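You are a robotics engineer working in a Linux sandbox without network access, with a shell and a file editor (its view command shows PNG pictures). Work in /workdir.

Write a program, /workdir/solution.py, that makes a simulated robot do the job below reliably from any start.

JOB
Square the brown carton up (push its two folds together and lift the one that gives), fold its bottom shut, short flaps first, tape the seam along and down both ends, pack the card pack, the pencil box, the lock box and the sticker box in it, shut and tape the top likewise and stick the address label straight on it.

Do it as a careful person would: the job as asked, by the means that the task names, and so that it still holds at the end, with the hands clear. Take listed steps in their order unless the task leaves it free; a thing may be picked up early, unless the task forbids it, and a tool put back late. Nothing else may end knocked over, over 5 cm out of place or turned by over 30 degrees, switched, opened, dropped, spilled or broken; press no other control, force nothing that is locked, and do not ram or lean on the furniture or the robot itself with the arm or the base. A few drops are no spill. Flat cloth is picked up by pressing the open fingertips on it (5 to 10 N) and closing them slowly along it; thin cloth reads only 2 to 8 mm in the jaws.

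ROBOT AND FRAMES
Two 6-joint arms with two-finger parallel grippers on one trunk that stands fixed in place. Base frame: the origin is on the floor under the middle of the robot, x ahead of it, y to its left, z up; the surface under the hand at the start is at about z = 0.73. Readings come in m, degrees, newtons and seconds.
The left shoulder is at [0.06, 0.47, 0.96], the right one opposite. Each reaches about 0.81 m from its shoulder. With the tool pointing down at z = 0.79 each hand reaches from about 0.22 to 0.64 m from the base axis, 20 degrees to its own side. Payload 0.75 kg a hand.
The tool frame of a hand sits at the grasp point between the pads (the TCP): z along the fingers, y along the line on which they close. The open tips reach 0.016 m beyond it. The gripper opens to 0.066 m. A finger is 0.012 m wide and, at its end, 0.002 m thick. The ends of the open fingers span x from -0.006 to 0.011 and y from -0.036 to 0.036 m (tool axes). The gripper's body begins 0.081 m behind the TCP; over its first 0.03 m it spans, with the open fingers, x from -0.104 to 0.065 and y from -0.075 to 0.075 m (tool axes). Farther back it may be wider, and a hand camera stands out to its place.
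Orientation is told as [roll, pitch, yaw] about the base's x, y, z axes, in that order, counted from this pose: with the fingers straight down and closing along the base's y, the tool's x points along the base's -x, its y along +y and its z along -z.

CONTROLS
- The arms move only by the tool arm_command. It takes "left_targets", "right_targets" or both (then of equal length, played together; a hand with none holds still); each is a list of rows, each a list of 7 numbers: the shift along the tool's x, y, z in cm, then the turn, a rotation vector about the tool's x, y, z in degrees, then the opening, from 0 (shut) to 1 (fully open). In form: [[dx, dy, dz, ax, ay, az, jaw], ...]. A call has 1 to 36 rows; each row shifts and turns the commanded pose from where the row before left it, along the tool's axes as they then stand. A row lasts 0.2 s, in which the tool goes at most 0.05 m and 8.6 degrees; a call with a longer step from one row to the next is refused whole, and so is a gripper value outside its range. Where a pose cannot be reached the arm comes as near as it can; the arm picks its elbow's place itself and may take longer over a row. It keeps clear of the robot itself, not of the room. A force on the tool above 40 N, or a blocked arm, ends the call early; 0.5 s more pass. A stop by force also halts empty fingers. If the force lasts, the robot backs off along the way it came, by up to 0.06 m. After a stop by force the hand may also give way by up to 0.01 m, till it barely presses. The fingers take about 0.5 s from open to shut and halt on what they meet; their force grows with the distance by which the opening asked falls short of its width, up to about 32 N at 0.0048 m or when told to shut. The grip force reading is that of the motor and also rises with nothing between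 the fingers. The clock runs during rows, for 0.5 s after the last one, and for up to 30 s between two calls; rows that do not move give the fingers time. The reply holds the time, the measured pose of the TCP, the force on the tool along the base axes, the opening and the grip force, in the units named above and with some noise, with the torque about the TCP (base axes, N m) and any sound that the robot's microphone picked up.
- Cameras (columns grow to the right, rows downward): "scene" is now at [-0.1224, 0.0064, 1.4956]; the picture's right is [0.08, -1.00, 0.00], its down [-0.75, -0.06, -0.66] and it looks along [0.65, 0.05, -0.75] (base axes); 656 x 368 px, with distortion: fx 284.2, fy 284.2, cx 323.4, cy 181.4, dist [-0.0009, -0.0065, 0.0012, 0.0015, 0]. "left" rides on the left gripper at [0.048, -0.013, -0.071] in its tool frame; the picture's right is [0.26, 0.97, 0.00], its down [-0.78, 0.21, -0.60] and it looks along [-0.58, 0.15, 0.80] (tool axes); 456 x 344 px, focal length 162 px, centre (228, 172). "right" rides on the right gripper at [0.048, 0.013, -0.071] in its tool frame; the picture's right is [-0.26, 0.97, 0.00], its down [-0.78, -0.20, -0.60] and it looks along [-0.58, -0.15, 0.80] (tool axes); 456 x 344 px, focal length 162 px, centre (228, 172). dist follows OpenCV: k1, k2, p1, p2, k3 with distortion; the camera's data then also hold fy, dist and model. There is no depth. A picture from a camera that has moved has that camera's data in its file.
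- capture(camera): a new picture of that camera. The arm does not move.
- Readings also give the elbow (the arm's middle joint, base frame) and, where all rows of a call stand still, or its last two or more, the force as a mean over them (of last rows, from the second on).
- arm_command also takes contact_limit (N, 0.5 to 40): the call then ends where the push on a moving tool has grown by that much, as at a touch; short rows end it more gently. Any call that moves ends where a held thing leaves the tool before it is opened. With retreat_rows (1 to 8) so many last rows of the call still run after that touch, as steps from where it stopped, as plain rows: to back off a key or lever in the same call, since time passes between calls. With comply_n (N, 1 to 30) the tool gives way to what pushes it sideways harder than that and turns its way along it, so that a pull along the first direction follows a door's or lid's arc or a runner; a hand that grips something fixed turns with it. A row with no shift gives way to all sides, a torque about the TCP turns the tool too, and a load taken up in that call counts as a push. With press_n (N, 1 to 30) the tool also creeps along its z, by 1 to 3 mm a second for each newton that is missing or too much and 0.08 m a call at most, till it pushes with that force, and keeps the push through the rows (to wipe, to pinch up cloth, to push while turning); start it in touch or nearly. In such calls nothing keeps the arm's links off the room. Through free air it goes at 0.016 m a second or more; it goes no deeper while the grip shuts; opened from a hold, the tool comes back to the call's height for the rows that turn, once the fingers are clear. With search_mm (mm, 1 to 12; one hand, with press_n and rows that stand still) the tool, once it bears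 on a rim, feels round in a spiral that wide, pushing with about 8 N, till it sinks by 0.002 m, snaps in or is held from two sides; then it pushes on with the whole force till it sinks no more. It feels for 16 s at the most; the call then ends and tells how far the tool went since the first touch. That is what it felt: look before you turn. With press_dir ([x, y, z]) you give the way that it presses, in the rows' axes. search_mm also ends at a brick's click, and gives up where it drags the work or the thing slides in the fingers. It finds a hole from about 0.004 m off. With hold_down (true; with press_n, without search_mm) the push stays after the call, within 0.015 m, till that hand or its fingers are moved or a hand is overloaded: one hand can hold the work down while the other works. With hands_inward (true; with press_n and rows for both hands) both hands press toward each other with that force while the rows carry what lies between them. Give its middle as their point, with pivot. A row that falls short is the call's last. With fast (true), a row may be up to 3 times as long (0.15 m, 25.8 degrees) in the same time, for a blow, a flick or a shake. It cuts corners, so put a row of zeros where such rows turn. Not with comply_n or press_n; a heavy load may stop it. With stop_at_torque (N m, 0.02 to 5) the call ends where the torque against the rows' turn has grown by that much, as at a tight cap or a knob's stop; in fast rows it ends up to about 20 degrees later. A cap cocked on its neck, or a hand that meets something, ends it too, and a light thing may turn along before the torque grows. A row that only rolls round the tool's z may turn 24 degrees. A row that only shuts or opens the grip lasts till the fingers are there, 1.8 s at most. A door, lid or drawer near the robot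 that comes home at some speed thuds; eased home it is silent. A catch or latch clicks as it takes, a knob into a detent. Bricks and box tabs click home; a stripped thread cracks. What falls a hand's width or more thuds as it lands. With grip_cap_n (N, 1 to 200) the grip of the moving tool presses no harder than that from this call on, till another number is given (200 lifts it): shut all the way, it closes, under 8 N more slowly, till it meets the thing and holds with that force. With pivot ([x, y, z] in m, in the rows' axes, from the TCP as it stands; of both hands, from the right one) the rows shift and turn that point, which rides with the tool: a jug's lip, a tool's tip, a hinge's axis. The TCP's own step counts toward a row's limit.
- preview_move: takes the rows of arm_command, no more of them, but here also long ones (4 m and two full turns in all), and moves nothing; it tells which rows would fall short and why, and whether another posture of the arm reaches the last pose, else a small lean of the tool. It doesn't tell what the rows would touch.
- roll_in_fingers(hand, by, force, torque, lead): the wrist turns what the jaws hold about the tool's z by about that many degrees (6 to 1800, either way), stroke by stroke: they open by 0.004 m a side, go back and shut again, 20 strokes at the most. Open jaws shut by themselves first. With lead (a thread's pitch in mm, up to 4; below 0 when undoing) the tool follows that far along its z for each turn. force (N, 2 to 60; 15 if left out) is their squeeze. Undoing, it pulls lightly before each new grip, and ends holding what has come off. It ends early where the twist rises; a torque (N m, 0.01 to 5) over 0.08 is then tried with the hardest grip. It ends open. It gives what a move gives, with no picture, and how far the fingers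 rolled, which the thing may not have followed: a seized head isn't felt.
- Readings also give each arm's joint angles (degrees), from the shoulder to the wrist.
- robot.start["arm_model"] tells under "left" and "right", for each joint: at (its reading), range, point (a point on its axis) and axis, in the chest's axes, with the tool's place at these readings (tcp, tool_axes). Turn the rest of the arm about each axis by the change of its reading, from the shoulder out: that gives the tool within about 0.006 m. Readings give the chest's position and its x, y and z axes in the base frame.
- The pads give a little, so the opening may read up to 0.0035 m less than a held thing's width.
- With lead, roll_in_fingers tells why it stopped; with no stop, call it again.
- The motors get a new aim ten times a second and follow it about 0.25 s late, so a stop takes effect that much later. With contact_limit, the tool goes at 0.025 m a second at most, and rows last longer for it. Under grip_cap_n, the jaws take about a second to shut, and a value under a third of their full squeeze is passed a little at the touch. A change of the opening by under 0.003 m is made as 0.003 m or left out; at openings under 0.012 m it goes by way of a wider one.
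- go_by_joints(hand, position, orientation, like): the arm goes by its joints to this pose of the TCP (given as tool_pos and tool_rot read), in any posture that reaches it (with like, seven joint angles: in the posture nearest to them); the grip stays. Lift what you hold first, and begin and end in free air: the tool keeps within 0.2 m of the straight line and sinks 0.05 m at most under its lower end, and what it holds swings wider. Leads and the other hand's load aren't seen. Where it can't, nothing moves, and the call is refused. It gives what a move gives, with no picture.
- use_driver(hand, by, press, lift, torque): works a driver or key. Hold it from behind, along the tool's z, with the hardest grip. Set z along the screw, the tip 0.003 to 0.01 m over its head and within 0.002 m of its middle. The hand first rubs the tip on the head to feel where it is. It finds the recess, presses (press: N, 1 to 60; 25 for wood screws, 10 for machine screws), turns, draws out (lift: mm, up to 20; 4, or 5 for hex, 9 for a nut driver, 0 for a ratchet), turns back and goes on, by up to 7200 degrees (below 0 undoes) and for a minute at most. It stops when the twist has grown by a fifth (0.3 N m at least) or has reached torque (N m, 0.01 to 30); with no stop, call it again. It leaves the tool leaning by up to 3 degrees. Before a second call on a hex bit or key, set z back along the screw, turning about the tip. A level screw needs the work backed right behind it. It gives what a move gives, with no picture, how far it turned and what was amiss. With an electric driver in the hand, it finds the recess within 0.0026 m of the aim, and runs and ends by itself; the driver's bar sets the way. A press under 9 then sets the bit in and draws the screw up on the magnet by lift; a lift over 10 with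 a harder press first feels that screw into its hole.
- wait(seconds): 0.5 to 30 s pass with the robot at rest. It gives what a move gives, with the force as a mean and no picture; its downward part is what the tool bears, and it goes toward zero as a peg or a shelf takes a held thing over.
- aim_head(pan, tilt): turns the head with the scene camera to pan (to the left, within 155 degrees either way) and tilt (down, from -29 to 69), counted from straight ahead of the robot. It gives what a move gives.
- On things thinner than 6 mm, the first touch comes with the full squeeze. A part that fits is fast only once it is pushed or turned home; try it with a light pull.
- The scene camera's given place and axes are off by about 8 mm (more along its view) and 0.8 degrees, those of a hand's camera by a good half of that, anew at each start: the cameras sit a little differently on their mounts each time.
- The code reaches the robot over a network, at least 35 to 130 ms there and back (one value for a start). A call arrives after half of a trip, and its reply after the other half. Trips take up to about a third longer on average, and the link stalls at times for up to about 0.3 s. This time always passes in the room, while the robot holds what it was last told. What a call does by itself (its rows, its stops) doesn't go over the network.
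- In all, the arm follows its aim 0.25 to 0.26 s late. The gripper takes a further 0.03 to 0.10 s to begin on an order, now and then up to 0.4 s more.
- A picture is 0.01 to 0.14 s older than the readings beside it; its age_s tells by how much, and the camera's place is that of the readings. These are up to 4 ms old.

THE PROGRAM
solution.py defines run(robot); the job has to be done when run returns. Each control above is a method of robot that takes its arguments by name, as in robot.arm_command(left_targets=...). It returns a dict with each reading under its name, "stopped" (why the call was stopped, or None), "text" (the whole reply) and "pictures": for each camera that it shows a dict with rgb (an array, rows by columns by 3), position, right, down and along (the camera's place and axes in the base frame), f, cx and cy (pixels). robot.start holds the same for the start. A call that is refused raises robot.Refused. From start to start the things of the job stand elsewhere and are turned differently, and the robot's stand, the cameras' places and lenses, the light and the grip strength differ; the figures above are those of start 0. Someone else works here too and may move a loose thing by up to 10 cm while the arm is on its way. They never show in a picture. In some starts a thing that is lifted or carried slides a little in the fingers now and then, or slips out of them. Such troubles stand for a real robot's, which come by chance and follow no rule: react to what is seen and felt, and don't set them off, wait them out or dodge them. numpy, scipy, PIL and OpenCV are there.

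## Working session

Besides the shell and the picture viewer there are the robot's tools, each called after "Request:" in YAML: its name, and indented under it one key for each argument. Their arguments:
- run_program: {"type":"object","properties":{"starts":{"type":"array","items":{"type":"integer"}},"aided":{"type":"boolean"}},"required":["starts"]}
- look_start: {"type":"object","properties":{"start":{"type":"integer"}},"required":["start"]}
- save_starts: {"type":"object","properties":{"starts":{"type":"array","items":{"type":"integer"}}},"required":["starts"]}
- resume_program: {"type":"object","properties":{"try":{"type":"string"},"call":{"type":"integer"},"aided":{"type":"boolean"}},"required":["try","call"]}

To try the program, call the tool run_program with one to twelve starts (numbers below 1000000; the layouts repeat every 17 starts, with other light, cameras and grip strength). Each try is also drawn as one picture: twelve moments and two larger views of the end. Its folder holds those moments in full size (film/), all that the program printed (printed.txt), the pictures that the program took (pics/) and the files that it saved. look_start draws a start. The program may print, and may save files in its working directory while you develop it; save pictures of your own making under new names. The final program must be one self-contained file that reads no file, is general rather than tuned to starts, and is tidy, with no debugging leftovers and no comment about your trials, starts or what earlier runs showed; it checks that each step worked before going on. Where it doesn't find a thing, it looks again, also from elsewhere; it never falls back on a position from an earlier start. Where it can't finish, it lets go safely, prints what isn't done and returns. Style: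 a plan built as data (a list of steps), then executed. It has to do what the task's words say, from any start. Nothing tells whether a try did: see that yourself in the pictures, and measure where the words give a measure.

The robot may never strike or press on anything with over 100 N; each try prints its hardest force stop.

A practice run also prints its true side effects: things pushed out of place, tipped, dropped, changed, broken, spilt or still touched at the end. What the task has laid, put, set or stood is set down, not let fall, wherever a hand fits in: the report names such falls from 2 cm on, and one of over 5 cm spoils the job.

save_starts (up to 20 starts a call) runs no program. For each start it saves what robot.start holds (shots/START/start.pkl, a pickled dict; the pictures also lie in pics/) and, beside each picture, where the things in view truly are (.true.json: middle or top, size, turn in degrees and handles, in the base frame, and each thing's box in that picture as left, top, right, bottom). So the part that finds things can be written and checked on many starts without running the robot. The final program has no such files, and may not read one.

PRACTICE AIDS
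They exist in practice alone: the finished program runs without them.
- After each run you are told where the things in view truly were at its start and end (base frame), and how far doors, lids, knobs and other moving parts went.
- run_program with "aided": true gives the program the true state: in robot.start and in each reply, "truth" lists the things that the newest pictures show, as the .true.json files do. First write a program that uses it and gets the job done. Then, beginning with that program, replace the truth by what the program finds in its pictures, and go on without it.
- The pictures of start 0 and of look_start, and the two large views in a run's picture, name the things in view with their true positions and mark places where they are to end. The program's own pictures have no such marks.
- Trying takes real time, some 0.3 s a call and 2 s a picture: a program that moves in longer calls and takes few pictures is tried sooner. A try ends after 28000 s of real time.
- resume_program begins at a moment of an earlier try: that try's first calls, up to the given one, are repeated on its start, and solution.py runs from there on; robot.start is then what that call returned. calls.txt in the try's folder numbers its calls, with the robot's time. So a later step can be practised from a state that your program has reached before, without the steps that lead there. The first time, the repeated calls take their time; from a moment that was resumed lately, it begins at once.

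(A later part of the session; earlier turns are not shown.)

```bash
cd /workdir && cat src/90_plan.py && cat src/80_label.py
```

```text
# ---------------------------------------------------------------- the plan

Step = namedtuple("Step", "name action back", defaults=(0,))  # after a trouble the work goes on from so many steps back
PLAN = [
    Step("look over the table", survey),
    Step("choose where to work", choose_spots),
    Step("make room", make_room),
    Step("bring the flat carton into reach", slide_flat),
    Step("square the carton up", square_up, 1),
    Step("stand it bottom up", stand_up),
    Step("fold the bottom's short flaps", fold_short_flaps),
    Step("fold the bottom's long flaps", fold_long_flaps, 1),
    Step("take the tape gun", take_gun),
    Step("tape the bottom", tape),
    Step("put the gun back", put_gun_back),
    Step("check the bottom's strip", check_tape, 3),
    Step("turn the carton over", turn_over),
    Step("spread its long flaps", spread_flaps),
    *(Step("pack the " + name, partial(pack, name=name)) for name in ITEMS),
    Step("fold the top's short flaps", fold_short_flaps),
    Step("fold the top's long flaps", fold_long_flaps, 1),
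    Step("take the tape gun again", take_gun),
    Step("tape the top", tape),
    Step("put the gun away", put_gun_back),
    Step("check the top's strip", check_tape, 3),
    Step("take the label", take_label),
    Step("stick the label on", stick_label),
]
TRIES = 3


def come_clear(job):
    """The empty hands let go and draw back, but for a left hand that keeps the flaps shut."""
    hands = job.hands
    free = [hand for hand in SIDE if not hands.load[hand].weight and not (hand == "left" and job.held_shut)]
    busy = [hand for hand in free if apart(hands.at(hand), pose_at(hand, REST[hand]))[0] > 0.03]
    if busy:
        with suppress(Trouble, hands.robot.Refused):
            hands.move({hand: hands.at(hand) for hand in busy}, {hand: max(hands.jaw[hand], 0.4) for hand in busy}, hold=2)
            hands.move({hand: hands.hovering(hand, backed(hands.at(hand), 0.04), 0.02) for hand in busy}, step=0.012)
    for hand in busy:
        with suppress(Trouble, hands.robot.Refused):
            hands.rest(hand)


def recover(job):
    come_clear(job)
    if job.carton and not job.held_shut:
        with suppress(Trouble):
            job.find_carton(*job.maybe)


def carry_out(job, at=0):
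    """Works through the plan; gives the steps that are not done."""
    troubles = [0] * len(PLAN)
    while at < len(PLAN):
        try:
            PLAN[at].action(job)
            at += 1
        except (Trouble, job.hands.robot.Refused) as trouble:
            print(f"Trouble in the step '{PLAN[at].name}': {trouble}")
            troubles[at] += 1
            if troubles[at] == TRIES:
                break
            recover(job)
            at -= PLAN[at].back
    return PLAN[at:]


def run(robot):
    job = Job(robot)
    undone = carry_out(job)
    job.held_shut = False
    come_clear(job)
    print("Not done: " + "; ".join(step.name for step in undone) if undone else "The job is done.")
# ---------------------------------------------------------------- the label

PEEL = ((-0.014, -0.026, 0.015, 25), (-0.008, -0.024, 0.023, 40), (0, -0.02, 0.031, 55), (0.008, -0.014, 0.04, 65), (0.024, 0, 0.06, 70))
LABEL_GOAL = T([0.036, 0, LID], Rz(-90))


def label_pinch(label, x, y, z, pitch):
    """The left hand's fingers above and under a corner of the label."""
    return label @ tip([x, y, z], Ry(pitch) @ pointing(X, Z))


def see_label(views, near, spread):
    """The place of the label that lies level near this place, or None."""
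    place = lambda values: near @ T(values[:3], Rz(values[3]))
    fits = [Fit(views, lambda values: label_shape(place(values)), [x, y, 0, 0], spread) for x in (0, -0.012, 0.012) for y in (0, -0.01, 0.01)]
    best = max(fits, key=lambda fit: fit.score * (fit.seen > 7))
    return place(best.values) if best.score > 0.5 and best.seen > 7 else None


def take_label(job):
    hands = job.hands
    hands.rest()
    feeder = on_table(job.look_for("feeder"))
    label = feeder @ T([-LABEL_AHEAD, 0, LABEL_HEIGHT])
    hands.travel({"left": label_pinch(label, -0.07, -0.024, 0.04, 25)}, {"left": 0.3})
    view = hands.view("left")
    view.uncover(box_points(feeder, FEEDER_SIZE, 1))
    label = see_label([view], label, (0.008, 0.008, 0.003, 5))
    if label is None:
        raise Trouble("the label is not on its feeder")
    hands.move({"left": label_pinch(label, -0.045, -0.026, 0.003, 12)}, step=0.012)
    hands.settle("left", within=0.0015)
    hands.move({"left": label_pinch(label, -0.017, -0.026, 0.003, 12)}, step=0.008)
    hands.grip({"left": 0})
    if not 0.0002 < hands.gap("left") < 0.002:
        hands.grip({"left": 0.3})
        hands.move({"left": label_pinch(label, -0.06, -0.026, 0.01, 15)}, step=0.01)
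        raise Trouble("the label is not between the fingers")
    job.label_pinch = app(inv(label), hands.tips("left"))
    hands.move({"left": [label_pinch(label, *state) for state in PEEL]}, step=0.004, turn=4)


def stick_label(job):
    """The left hand lays the label on the lid, and lets go once the right hand holds it down."""
    hands = job.hands
    job.see_carton("right", flaps=0.5)
    goal, (x, y, _) = place_of(job.carton) @ LABEL_GOAL, job.label_pinch
    laying = lambda z: label_pinch(goal, x + 0.1 * z, y, z, 29)
    dab = lambda x, y, z: goal @ tip([x, y, z], Rz(110) @ Ry(-25) @ DOWN)
    hands.travel({"left": laying(0.07), "right": shifted(dab(0.015, 0, 0.08), -0.06 * goal[:3, 1])}, {"right": 0})
    hands.move({"left": laying(0.035)}, step=0.012)
    hands.settle("left")
    hands.move({"left": pressing("left", laying(0.002), -2 * Z)}, step=0.005)
    hands.move({"right": [dab(0.012, 0, 0.04), dab(0.012, 0, 0.005), pressing("right", dab(0.012, 0, 0), -8 * Z)]}, step=0.012)
    hands.grip({"left": 0.15})
    hands.move({"left": [backed(laying(0.002), 0.015), backed(laying(0.004), 0.05)]}, step=0.005)
    hands.rest("left")
    for x, y in ((-0.018, -0.026), (-0.018, 0.026), (0.018, 0.026), (0.018, -0.026), (0, 0)):
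        hands.move({"right": [raised(hands.at("right"), 0.016), dab(x, y, 0.012), dab(x, y, 0), pressing("right", dab(x, y, 0), -8 * Z)]}, step=0.01)
    hands.move({"right": dab(0, 0, 0.05)}, step=0.015)
    hands.rest()
    label = see_label([hands.view(name) for name in ("scene", *SIDE)], goal, (0.01, 0.01, 0.001, 10))
    if label is None:
        raise Trouble("the label is not on the carton")
    print("label", spot_of(inv(goal) @ label))
```

```bash
cd /workdir && cat src/50_hands.py src/65_job.py src/74_fold.py
```

```text
# ---------------------------------------------------------------- moving the hands

REST = {"left": np.array([15.0, -15, 120, 10, 65, 0]), "right": np.array([15.0, -15, 120, 10, 65, 0])}
Load = namedtuple("Load", "weight middle points")
NO_LOAD = Load(0.0, np.zeros(3), np.zeros((0, 3)))


def rows_between(a, b, step, turn):
    return max(1, int(np.ceil(max(apart(a, b) / (step, turn)) - 1e-6)))


def joint_line(hand, *stations):
    """Poses along straight lines in joint space."""
    poses = []
    for a, b in zip(stations, stations[1:]):
        count = 1 + int(max(np.abs(b - a).max() / 9, *apart(pose_at(hand, a), pose_at(hand, b)) / (0.036, 7.2)))
        poses += [pose_at(hand, a + (b - a) * share) for share in shares(count)]
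    return poses


class Hands:
    """Moves the arms. Poses here are true ones: the joints' offsets and friction are allowed for."""

    def __init__(self, robot):
        self.robot, self.reading, self.heard = robot, robot.start, ""
        self.offsets = {hand: np.zeros(6) for hand in SIDE}
        self.mount = {hand: inv(self.read(hand)) @ camera_place(robot.start["pictures"][hand]) for hand in SIDE}
        self.camera_error = {camera: np.zeros(6) for camera in ("scene", *SIDE)}
        self.sent = {hand: self.read(hand) for hand in SIDE}
        self.aim = dict(self.sent)
        self.jaw = {hand: min(1.0, self.gap(hand) / WIDE_OPEN) for hand in SIDE}
        self.heading = {hand: np.zeros(6) for hand in SIDE}
        self.trim = {hand: np.zeros(6) for hand in SIDE}
        self.load = {hand: NO_LOAD for hand in SIDE}
        self.room, self.adrift = {}, set(SIDE)

    # readings

    def read(self, hand):
        turn = Rotation.from_euler("xyz", self.reading[hand + "_tool_rot"], degrees=True).as_matrix()
        return T(self.reading[hand + "_tool_pos"], turn @ DOWN)

    def true(self, hand, read_pose, offsets=None):
        joints, load = joints_for(hand, read_pose)[0], self.load[hand]
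        flex = JOINT_FLEX * joint_torques(hand, joints, -load.weight * Z, load.middle)
        return pose_at(hand, joints + flex + (self.offsets[hand] if offsets is None else offsets))

    def at(self, hand):
        return self.true(hand, self.read(hand))

    def tips(self, hand):
        return app(self.at(hand), 0.016 * Z)

    def gap(self, hand):
        return self.reading[hand + "_finger_gap"]

    def moment(self, hand):
        return np.array(self.reading[hand + "_moment"])

    def call(self, control, **arguments):
        reply = getattr(self.robot, control)(**arguments)
        if "left_tool_pos" in reply:
            self.reading = reply
        self.heard += " " + str(reply.get("heard", ""))
        return reply

    # pictures

    def camera(self, name, told, error=None, offsets=None):
        """Where a camera truly is when it is told to be there."""
        error = self.camera_error[name] if error is None else error
        if name == "scene":
            return nudged(told, error)
        return self.true(name, told @ inv(self.mount[name]), offsets) @ nudged(self.mount[name], error)

    def view(self, name):
        picture = self.call("capture", camera=name)["pictures"][name]
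        view = View(picture, self.camera(name, camera_place(picture)))
        view.name, view.told = name, camera_place(picture)
        return view

    # moves

    def anchor(self, hand):
        """Makes sure that the robot's commanded pose is the one on record; for a hand in free air."""
        angles = Rotation.from_matrix(self.sent[hand][:3, :3] @ DOWN).as_euler("xyz", degrees=True)
        with suppress(self.robot.Refused):
            self.call("go_by_joints", hand=hand, position=self.sent[hand][:3, 3].tolist(), orientation=angles.tolist(),
                      like=self.reading[hand + "_joint angles"])
            self.adrift.discard(hand)

    def halted(self, hand):
        """After a stop the robot commands what keeps the hand where it is."""
        self.aim[hand], self.heading[hand], self.trim[hand] = self.at(hand), np.zeros(6), np.zeros(6)
        self.sent[hand] = self.orders(hand, [self.aim[hand]])[0]
        self.adrift.add(hand)

    def orders(self, hand, poses):
        """The poses to command so that the hand truly follows these."""
        before, heading, load, out = joints_for(hand, self.aim[hand])[0], self.heading[hand], self.load[hand], []
        for pose in poses:
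            joints, spare = joints_for(hand, pose)
            if spare < -6 or np.abs(joints - before).max() > 200:
                raise Trouble(f"the {hand} arm cannot reach {pose[:3, 3].round(3)} that way")
            heading = np.clip(heading + (joints - before) / 0.3, -1, 1)
            bearing = (JOINT_GIVE + JOINT_FLEX) * joint_torques(hand, joints, load.weight * Z, load.middle)
            bearing += JOINT_SAG * joint_torques(hand, joints, Z, -0.1 * Z)
            extra = JOINT_LAG * heading + bearing + self.trim[hand] - self.offsets[hand]
            out.append(pose_at(hand, joints + extra))
            before = joints
        self.heading[hand] = heading
        return out

    def play(self, paths, jaws=None, jolts=0, **options):
        """Runs one pose a row for each hand; a jaw is one value or one a row. False if more force stops came than the jolts allowed."""
        count = max(map(len, paths.values()))
        padded = lambda values: list(values) + [values[-1]] * (count - len(values))
        jaws = {hand: padded(np.atleast_1d((jaws or {}).get(hand, self.jaw[hand]))) for hand in paths}
        orders = {hand: self.orders(hand, padded(poses)) for hand, poses in paths.items()}
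        done = 0
        while done < count:
            rows, last, source = {hand: [] for hand in paths}, dict(self.sent), []
            for k in range(done, count):
                parts = max(rows_between(last[hand], orders[hand][k], 0.049, 8.5) for hand in paths)
                if source and len(source) + parts > 36:
                    break
                for hand in paths:
                    start = last[hand]
                    for share in shares(parts):
                        pose = mix(start, orders[hand][k], share)
                        change, last[hand] = inv(last[hand]) @ pose, pose
                        rows[hand].append([*map(float, change[:3, 3] * 100), *map(float, rotv(change[:3, :3])), float(jaws[hand][k])])
                source += [k] * parts
            reply = self.call("arm_command", **{hand + "_targets": rows[hand] for hand in paths}, **options)
            self.sent, done = last, source[-1] + 1
            self.jaw.update({hand: jaws[hand][done - 1] for hand in paths})
            short = [key.split()[0] for key in reply if "out of reach" in key]
            for hand in paths if reply["stopped"] else short:
                self.halted(hand)
            if short:
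                raise Trouble(f"the {short[0]} arm fell short of its aim")
            jolts -= bool(reply["stopped"]) and "held thing left" not in reply["stopped"]
            if jolts < 0:
                return False
            for hand in paths:
                if reply["stopped"] and hand in reply["stopped"].split(":")[0] and self.load[hand].weight:
                    self.load[hand] = NO_LOAD
                    raise Slipped(f"what the {hand} hand carried has slipped out of its fingers")
            if reply["stopped"]:
                done = source[int(reply["stopped"].split("row ")[1].split()[0].strip(":")) - 1]
        self.aim.update({hand: poses[-1] for hand, poses in paths.items()})
        return True

    def move(self, ways, jaws=None, step=0.035, turn=7.0, hold=0, **options):
        """Straight lines through the poses; the hands keep in step from pose to pose."""
        ways = {hand: [way] if isinstance(way, np.ndarray) else list(way) for hand, way in ways.items()}
        paths = {hand: [self.aim[hand]] for hand in ways}
        for k in range(max(map(len, ways.values()))):
            goals = {hand: way[min(k, len(way) - 1)] for hand, way in ways.items()}
            count = max(rows_between(paths[hand][-1], goal, step, turn) for hand, goal in goals.items())
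            for hand, goal in goals.items():
                start = paths[hand][-1]
                paths[hand] += [mix(start, goal, share) for share in shares(count)]
        if not self.play({hand: path[1:] + path[-1:] * hold for hand, path in paths.items()}, jaws, **options):
            raise Trouble("a move was stopped by a force")

    def grip(self, jaws, force=200):
        rows = 3 if force > 30 else 6
        self.play({hand: [self.aim[hand]] * rows for hand in jaws}, jaws, grip_cap_n=force)

    def settle(self, *hands, within=0.002):
        """Takes out what the hands still miss their aim by; for hands in free air."""
        for doubt in (0.5, 0.0):
            off = [hand for hand in hands if np.linalg.norm(self.tips(hand) - app(self.aim[hand], 0.016 * Z)) > within]
            for hand in off:
                miss = joints_for(hand, self.aim[hand])[0] - joints_for(hand, self.at(hand))[0]
                reversal = (np.sign(miss) - self.heading[hand]) * (np.abs(miss) > 0.15)
                self.heading[hand] = self.heading[hand] + reversal
                self.trim[hand] = np.clip(self.trim[hand] + miss * (np.abs(miss) > 0.15) - doubt * reversal * JOINT_LAG, -3, 3)
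            if off:
                self.play({hand: [self.aim[hand]] for hand in off})

    # free ways

    def points(self, hand, pose, jaw=None):
        return np.vstack([hand_points(pose, self.jaw[hand] if jaw is None else jaw), app(pose, self.load[hand].points)])

    def spare(self, hand, pose):
        """How many degrees the joints keep from their ends."""
        joints, spare = joints_for(hand, pose)
        return min(spare + 4, joints_for(hand, pose_at(hand, joints - self.offsets[hand]))[1])

    def hovering(self, hand, pose, by):
        """The pose raised by this much, leaning toward the shoulder as far as the arm needs to reach it."""
        point = app(pose, 0.016 * Z) + by * Z
        axis = unit(np.cross(Z, shoulder(hand) - point))
        poses = [tip(point, rotm(axis * lean) @ pose[:3, :3]) for lean in range(0, 31, 3)]
        return max(poses, key=lambda pose: min(self.spare(hand, pose), 8))

    def clearance(self, hand, poses, jaw=None, ignore=(), other=None):
        """The least room along the poses: from the table, the robot, the things on the table and the other hand."""
        own = np.vstack([self.points(hand, pose, jaw) for pose in poses])
        arm = np.vstack([forearm_points(hand, joints_for(hand, pose)[0]) for pose in poses])
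        room = [min(self.spare(hand, pose) for pose in poses) * 0.006, own[:, 2].min() - TABLE + 0.012, off_the_robot(own) + 0.012]
        for name, boxes in self.room.items():
            for box in boxes if name not in ignore else ():
                room += [box_distance(own, *box).min(), box_distance(arm, *box).min() - 0.03]
        if other is not None:
            theirs = self.points(OTHER[hand], other)
            their_arm = forearm_points(OTHER[hand], joints_for(OTHER[hand], other)[0])
            room += [cdist(own, theirs).min() - 0.025, cdist(own, their_arm).min() - 0.04, cdist(arm, theirs).min() - 0.04]
        return min(room)

    def route(self, hand, goal, jaw, ignore=(), other=None):
        """The shortest of many ways to the goal that keeps clear of everything known."""
        start = self.aim[hand]
        other = self.aim[OTHER[hand]] if other is None else other
        room = lambda poses: self.clearance(hand, poses, jaw, ignore, other)
        ends = room([start]), room([goal])
        first, last = joints_for(hand, start)[0], joints_for(hand, goal)[0]
        random = np.random.default_rng(0)
        near = lambda pose, back, up: joints_for(hand, raised(backed(pose, back), up))[0]
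        exits = [(0, 0), (0, 0.05), (0.04, 0.02), (0, 0.1), (0.06, 0.08), (0, 0.17)]
        middles = [[], [REST[hand]], [(first + last) / 2 - [12, 12, 0, 0, 0, 0]]]
        middles += [[(first + last) / 2 + random.normal(size=6) * [18, 18, 18, 25, 20, 25]] for _ in range(8)]
        ways = [[first, *([near(start, *a)] if any(a) else []), *middle, *([near(goal, *b)] if any(b) else []), last]
                for a in exits for b in exits for middle in middles]
        ways.sort(key=lambda way: np.abs(np.diff(way, axis=0) * [2, 2, 1.5, 1, 1, 1]).max(1).sum())
        best = (-np.inf, None)
        for way in ways:
            poses = joint_line(hand, *way)
            slack = 0.0
            for pose in poses[::-1]:
                needed = min(0.022, *(end - 0.002 + 0.3 * apart(pose, place)[0] for end, place in zip(ends, (start, goal))))
                slack = min(slack, room([pose]) - needed)
                if slack < best[0]:
                    break
            if slack >= 0:
                return poses
            if slack > best[0]:
                best = (slack, poses)
        if best[0] < -0.012:
            raise Trouble(f"no free way for the {hand} hand to {goal[:3, 3].round(3)}")
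        return best[1]

    def travel(self, goals, jaws=None, ignore=()):
        """Takes the hands through free air to their goals, together where their ways keep apart."""
        jaws = jaws or {}
        wide = {hand: max(self.jaw[hand], jaws.get(hand, 0)) for hand in goals}
        for hand in goals:
            self.trim[hand] = np.zeros(6)
        batches = [{hand: None} for hand in goals]
        if len(goals) == 2:
            paths = {hand: self.route(hand, goal, wide[hand], ignore, goals[OTHER[hand]]) for hand, goal in goals.items()}
            pairs = [[path[min(k, len(path) - 1)] for path in paths.values()] for k in range(max(map(len, paths.values())))]
            if all(cdist(*map(self.points, paths, pair)).min() > 0.05 for pair in pairs):
                batches = [paths]
        for batch in batches:
            paths = {hand: path or self.route(hand, goals[hand], wide[hand], ignore) for hand, path in batch.items()}
            if not self.play(paths, jaws):
                raise Trouble("a hand met something on its way")
        for hand in self.adrift & set(goals):
            self.anchor(hand)

    def look_at(self, hand, point, normal):
        """Takes a hand's camera to where it has the squarest view of a point on a face."""
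        sights = []
        for yaw, pitch, far, column in itertools.product(range(-160, 180, 20), (-15, 0, 15, 30), (0.17, 0.23), (-0.8, -0.4, 0, 0.4, 0.8)):
            turn = Rz(yaw) @ Ry(-pitch) @ DOWN @ self.mount[hand][:3, :3]
            ray = turn @ unit([column, -0.15, 1])
            sights.append((ray @ normal + 0.1 * abs(column), T(point - far * ray, turn) @ inv(self.mount[hand])))
        for slant, pose in sorted(sights, key=lambda sight: sight[0]):
            if slant < -0.25 and self.spare(hand, pose) > 8 and self.clearance(hand, [pose], other=self.aim[OTHER[hand]]) > 0.03:
                with suppress(Trouble):
                    return self.travel({hand: pose})

    def rest(self, *hands):
        self.travel({hand: pose_at(hand, REST[hand]) for hand in hands or SIDE})


# ---------------------------------------------------------------- what is known of the table

THINGS = ("flat", "gun", "feeder", *ITEMS)
UNSEEN = {"things": [(on_table([0.45, 0, 0]), (0.56, 1.4, 0.08))], "leaflet": [(on_table([0.7, -0.2, 0]), (0.22, 0.6, 0.3))]}


class Job:
    def __init__(self, robot):
        self.hands = Hands(robot)
        self.hands.room = dict(UNSEEN)
        self.spots, self.packed, self.chosen = {}, {}, {}
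        self.held_shut, self.maybe = False, []  # maybe: the states in which a trouble may leave the carton
        self.table = self.carton = self.gun_home = self.gun_hold = self.label_pinch = None

    def note(self, name, spot):
        """Takes down where a thing lies; None when it has left the table."""
        if spot is None:
            self.spots.pop(name, None)
            self.hands.room.pop(name, None)
        else:
            self.spots[name], self.hands.room[name] = np.array(spot, float), boxes_of(name, spot)

    def note_carton(self, carton=None, **changes):
        self.carton = (carton or self.carton)._replace(**changes)
        self.hands.room["carton"] = [carton_box(self.carton)]

    def outlooks(self, *free):
        """Sets of views: from where the cameras are, then with the free hands at other places."""
        yield [self.hands.view(name) for name in ("scene", *free)]
        for k in (None, 1, 3, 5):
            try:
                self.hands.travel({hand: pose_at(hand, REST[hand] if k is None else SURVEY[hand][k]) for hand in free})
            except Trouble:
                continue
            yield [self.hands.view(name) for name in ("scene", *free)]

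    def look_for(self, name, *free):
        for views in self.outlooks(*free):
            spot = find(views, name, self.spots.get(name))
            if spot is not None:
                self.note(name, spot)
                return spot
        raise Trouble(f"the {name} is nowhere to be seen")

    def see_carton(self, *cameras, **doubts):
        return self.fit_carton([self.hands.view(name) for name in ("scene", *cameras)], **doubts)

    def fit_carton(self, views, **doubts):
        """Makes the carton's last state more exact; False if it isn't there."""
        score, carton = carton_fit(views, self.carton, **doubts)
        if score > 0.4:
            self.note_carton(carton)
        return score > 0.4

    def find_carton(self, *states):
        """Looks for the carton all round where it was, in its last state or one of these."""
        views = [self.hands.view(name) for name in ("scene", *SIDE)]
        steps = np.arange(-5, 6) * 0.035
        guesses = [state._replace(spot=np.add(state.spot, move)) for state in (self.carton, *states)
                   for move in itertools.product(steps, steps, range(-60, 61, 20))]
        far = lambda carton: np.linalg.norm((carton.spot - self.carton.spot) / (1, 1, 500))
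        guesses.sort(key=lambda carton: 0.4 * far(carton) - views[0].smooth_share(panels_of(carton)))
        fittest = lambda fits: max(fits, key=lambda fit: fit[0])
        fits = [carton_fit(views[:1], carton, 0.016, 5, 12) for carton in (self.carton, *states, *guesses[:50])]
        best = fittest(carton_fit(views, carton, 0.006, 4, 8) for _, carton in sorted(fits, key=lambda fit: -fit[0])[:6])
        for state, move in itertools.product((self.carton, *states), ((0, 0), (0.04, 0), (-0.04, 0), (0, 0.04), (0, -0.04))):
            best = fittest([best, carton_fit(views, state._replace(spot=best[1].spot + [*move, 0]), 0.016, 5, 12)])
        for flap, angle in itertools.product((0, 2, 1, 3), (-25, 0, 25, 50, 70)):
            best = fittest([best, carton_fit(views, best[1]._replace(flaps=np.where(np.arange(4) == flap, angle, best[1].flaps)), 0.004, 2, 8)])
        if best[0] < 0.45:
            raise Trouble("the carton is nowhere to be seen")
        self.note_carton(best[1])

    def on_top(self, points):
        """How far points keep inside the table's edge."""
        return (app(inv(self.table), points)[:, :2] * [1, -1]).min()

    def room_at(self, drawn, spot):
        """The room that a sketch laid at a spot leaves to each thing and to the robot's own limits."""
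        place = on_table(spot)
        points = app(place, drawn.points)
        room = {name: min(box_distance(points, *box).min() for box in self.hands.room[name]) for name in self.spots if name != "flat"}
        room["reach"] = 0.003 * min(self.hands.spare(hand, place @ pose) for hand, pose in drawn.poses)
        room["robot"] = min(off_the_robot(hand_points(place @ pose, 1)) for _, pose in drawn.poses) + 0.012
        room["table"] = self.on_top(app(place, drawn.feet))
        return room

    def merit(self, drawn, spot):
        """Up to 2 cm of room counts; a box that has to be moved aside costs a little."""
        room = self.room_at(drawn, spot)
        fixed = np.minimum([value for name, value in room.items() if name not in ITEMS], 0.02)
        return fixed.min() + 0.1 * fixed.sum() - 0.0015 * sum(room.get(name, 1) < 0.012 for name in ITEMS)

    def choose(self, stage, xs, ys, turns, cost=lambda spot: 0):
        spots = map(np.array, itertools.product(xs, ys, turns))
        self.chosen[stage] = max(spots, key=lambda spot: self.merit(SKETCHES[stage], spot) - cost(spot))

    def reserved(self):
        """Points that the coming stages will take up, down at the small boxes' height."""
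        places = [(on_table(spot), SKETCHES[stage]) for stage, spot in self.chosen.items()]
        if "flat" in self.spots:
            places.append((mix(on_table(self.spots["flat"]), on_table(self.chosen["popping"]), 0.5), sketch([], [box_points(FLAT_MIDDLE, FLAT_SIZE)], None)))
        return np.vstack([app(place, drawn.points[drawn.points[:, 2] < 0.055]) for place, drawn in places])


def survey(job):
    """Finds all things, and tunes the arms and cameras to them."""
    hands = job.hands
    hands.call("aim_head", pan=-6, tilt=50)
    hands.rest()
    views = [hands.view("scene")]
    for stations in zip(*SURVEY.values()):
        hands.travel({hand: pose_at(hand, joints) for hand, joints in zip(SIDE, stations)})
        views += [hands.view(hand) for hand in SIDE]
    spots = {name: spot for name in THINGS for spot in [find(views[:1], name)] if spot is not None}
    spots = tune(hands, views, spots)
    job.table = find_table(views[0])
    spots.update(feeder=find(views[:1], "feeder"), leaflet=find_leaflet(views[0]))
    for name in THINGS:
        if spots.get(name) is None:
            spots[name] = job.look_for(name, *SIDE)
    hands.room = {"leaflet": UNSEEN["leaflet"]} if spots["leaflet"] is None else {}
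    for name, spot in spots.items():
        job.note(name, spot)


# ---------------------------------------------------------------- folding the flaps

SLACK, HOLD_DOWN, TRAPPING = 0.014, 14.0, 34.0


def pinch_flaps(job, *flaps):
    """Takes these flaps between the fingertips: long ones firmly, short ones lightly."""
    hands, carton = job.hands, job.carton
    holds = {FLAP_HANDS[flap]: flap_pinch(place_of(carton), flap, carton.flaps[flap], carton.skew, firm=1 - flap % 2)[0] for flap in flaps}
    wide = 1 if flaps[0] % 2 else 0.7
    hands.travel({hand: hands.hovering(hand, backed(hold, 0.035), 0.02) for hand, hold in holds.items()}, {hand: wide for hand in holds})
    hands.move(holds, step=0.012)
    hands.grip({hand: 0 for hand in holds}, 8 if flaps[0] % 2 else 200)
    if any(hands.gap(hand) < 0.001 for hand in holds):
        hands.grip({hand: wide for hand in holds})
        hands.move({hand: backed(hold, 0.05) for hand, hold in holds.items()})
        raise Trouble("a flap is not between the fingers")


def flap_push(flap, angle, way, firm):
    """A loose flap is pushed shut; a firmly pinched one is pressed down, which keeps the carton from sliding."""
    if flap == 0:
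        return 7.5 * unit(way * (1 - firm) - 1.5 * Z) * np.interp(angle, (42, 50), (0, 1))
    return (7.5, 4.5)[flap % 2] * way * np.clip(0.3 + angle / 20, 0.3, 1) * (1 - firm) - 8 * firm * Z


def swing_flaps(job, goals, firm=(0, 0), braced=None):
    """Turns flaps inward to these angles. Firm tells how the pinch begins and ends; braced is where the left hand holds the carton."""
    hands, place, paths, jaws, ends = job.hands, place_of(job.carton), {}, {}, {}
    count = 2 + int(max(*(abs(goal - job.carton.flaps[flap]) / 4 for flap, goal in goals.items()), 14 * (firm[0] - firm[1])))
    for flap, goal in goals.items():
        hand = FLAP_HANDS[flap]
        for share in shares(count):
            angle, held = np.interp(share, (0, 1), (job.carton.flaps[flap], goal)), np.interp(share, (0, 1), firm)
            pose, way, jaw = ends[hand] = flap_pinch(place, flap, angle, slack=SLACK * (held < 1), firm=held)
            push = flap_push(flap, angle, way, held)
            paths.setdefault(hand, []).append(pressing(hand, pose, push))
            jaws.setdefault(hand, []).append(jaw * (held < 1))
            if braced is not None:
                paths.setdefault("left", []).append(pressing("left", braced, -0.5 * push * [1, 1, 0] - HOLD_DOWN * Z))
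    free = hands.play(paths, jaws, grip_cap_n=200)
    job.note_carton(flaps=tuple(goals.get(flap, angle) for flap, angle in enumerate(job.carton.flaps)))
    if not free or any((pose - hands.at(hand))[:3, 3] @ way > 0.022 for hand, (pose, way, _) in ends.items()):
        raise Trouble("a flap has jammed")


def hold_down(job, x, y):
    """Lays the left hand's finger on this place of the shut flaps, and presses there."""
    hands, place = job.hands, place_of(job.carton)
    hands.move({"left": [raised(hands.at("left"), 0.024), holding(place, x, y, 0.02), holding(place, x, y)]}, {"left": AJAR}, step=0.012)
    hands.move({"left": pressing("left", holding(place, x, y), -HOLD_DOWN * Z)}, step=0.01)


def fold_short_flaps(job):
    """Squares the carton and turns it to its working spot by its short flaps, and folds them in."""
    hands, start, goal = job.hands, job.carton, job.chosen["working"]
    if start.flaps[0] > TRAPPING:
        return
    job.maybe = [start._replace(spot=goal, flaps=flaps) for flaps in ((0, 60, -10, 60), (46, 85, -10, 85), (46, 85, 46, 85))]
    pinch_flaps(job, 1, 3)
    upright = np.array(start.flaps) * [1, 0, 1, 0]
    states = [start._replace(skew=start.skew * (1 - share), flaps=start.flaps + (upright - start.flaps) * share) for share in shares(4)]
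    states += [states[-1]._replace(spot=start.spot + (goal - start.spot) * share) for share in shares(10)]
    hands.move({FLAP_HANDS[flap]: [flap_pinch(place_of(state), flap, state.flaps[flap], state.skew)[0] for state in states] for flap in (1, 3)},
               step=0.01, turn=4)
    job.note_carton(states[-1])
    for angle in (30, 102):
        swing_flaps(job, {1: angle, 3: angle})


def trap_short_flaps(job):
    """The right hand keeps both short flaps down until the left long flap is over them, and then holds the carton by the other."""
    hands, place = job.hands, place_of(job.carton)
    near, way, _ = flap_pinch(place, 1, 104, slack=-0.022)
    leaving = [raised(flap_pinch(place, 3, angle, slack=SLACK)[0], up) for angle, up in ((70, 0.015), (40, 0.05))]
    hands.move({"left": pressing("left", near, 4 * way), "right": [*leaving, toggle(place, 0.045, -0.02, 0.1)]}, {"left": 0}, step=0.02)
    hands.grip({"right": 1})
    hands.move({"right": [pressing("right", toggle(place, 0.045, y, z), -force * Z) for y, z, force in
                          ((-0.02, 0.05, 0), (-0.018, -0.008, 4), (0, -0.014, 6))]}, step=0.008)
    hands.move({"left": raised(backed(near, 0.07), 0.045)}, step=0.02)
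    pinch_flaps(job, 0)
    swing_flaps(job, {0: 42}, (1, 1))
    hands.grip({"right": 0.3})
    hands.move({"right": [toggle(place, *way) for way in TOGGLE_OUT]}, step=0.012, turn=5)
    pinch_flaps(job, 2)
    swing_flaps(job, {2: -15}, (1, 1))
    swing_flaps(job, {0: 50}, (1, 1))
    swing_flaps(job, {0: 62}, (1, 0))


def touch_long_flaps(job):
    """Sets a fingertip on each of the long flaps that have sprung up."""
    holds = {FLAP_HANDS[flap]: flap_pinch(place_of(job.carton), flap, job.carton.flaps[flap], slack=SLACK) for flap in (0, 2)}
    job.hands.travel({hand: raised(pose, 0.05) for hand, (pose, _, _) in holds.items()}, {hand: jaw for hand, (_, _, jaw) in holds.items()})
    job.hands.move({hand: pose for hand, (pose, _, _) in holds.items()}, step=0.01)


def fold_long_flaps(job):
    """Ends with the left hand holding both long flaps down."""
    hands, place, sprung = job.hands, place_of(job.carton), job.carton.flaps[0] > TRAPPING
    (touch_long_flaps if sprung else trap_short_flaps)(job)
    swing_flaps(job, {0: 88})
    brace = holding(place, 0.025, 0.086, lean=40)
    hands.move({"left": pressing("left", brace, -HOLD_DOWN * Z)}, {"left": AJAR}, step=0.006)
    if not sprung:
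        swing_flaps(job, {2: -5}, (1, 0), brace)
    for angle in (max(30, job.carton.flaps[2]), 88):
        swing_flaps(job, {2: angle}, braced=brace)
    hands.move({"right": pressing("right", straddling(place), -11 * Z)}, {"right": 0.62}, step=0.008, turn=4)
    job.see_carton(flaps=1)
    hold_down(job, -0.018, 0.04)
    hands.move({"right": [straddling(place), raised(straddling(place), 0.06)]}, step=0.015)
    hands.rest("right")
    job.note_carton(flaps=(88, 90, 72, 90))
    if not job.see_carton("right", flaps=(3, 1, 16, 1)) or min(job.carton.flaps[::2]) < 80:
        raise Trouble("the long flaps are not shut")
    job.note_carton(flaps=SHUT)
    job.held_shut = True
```

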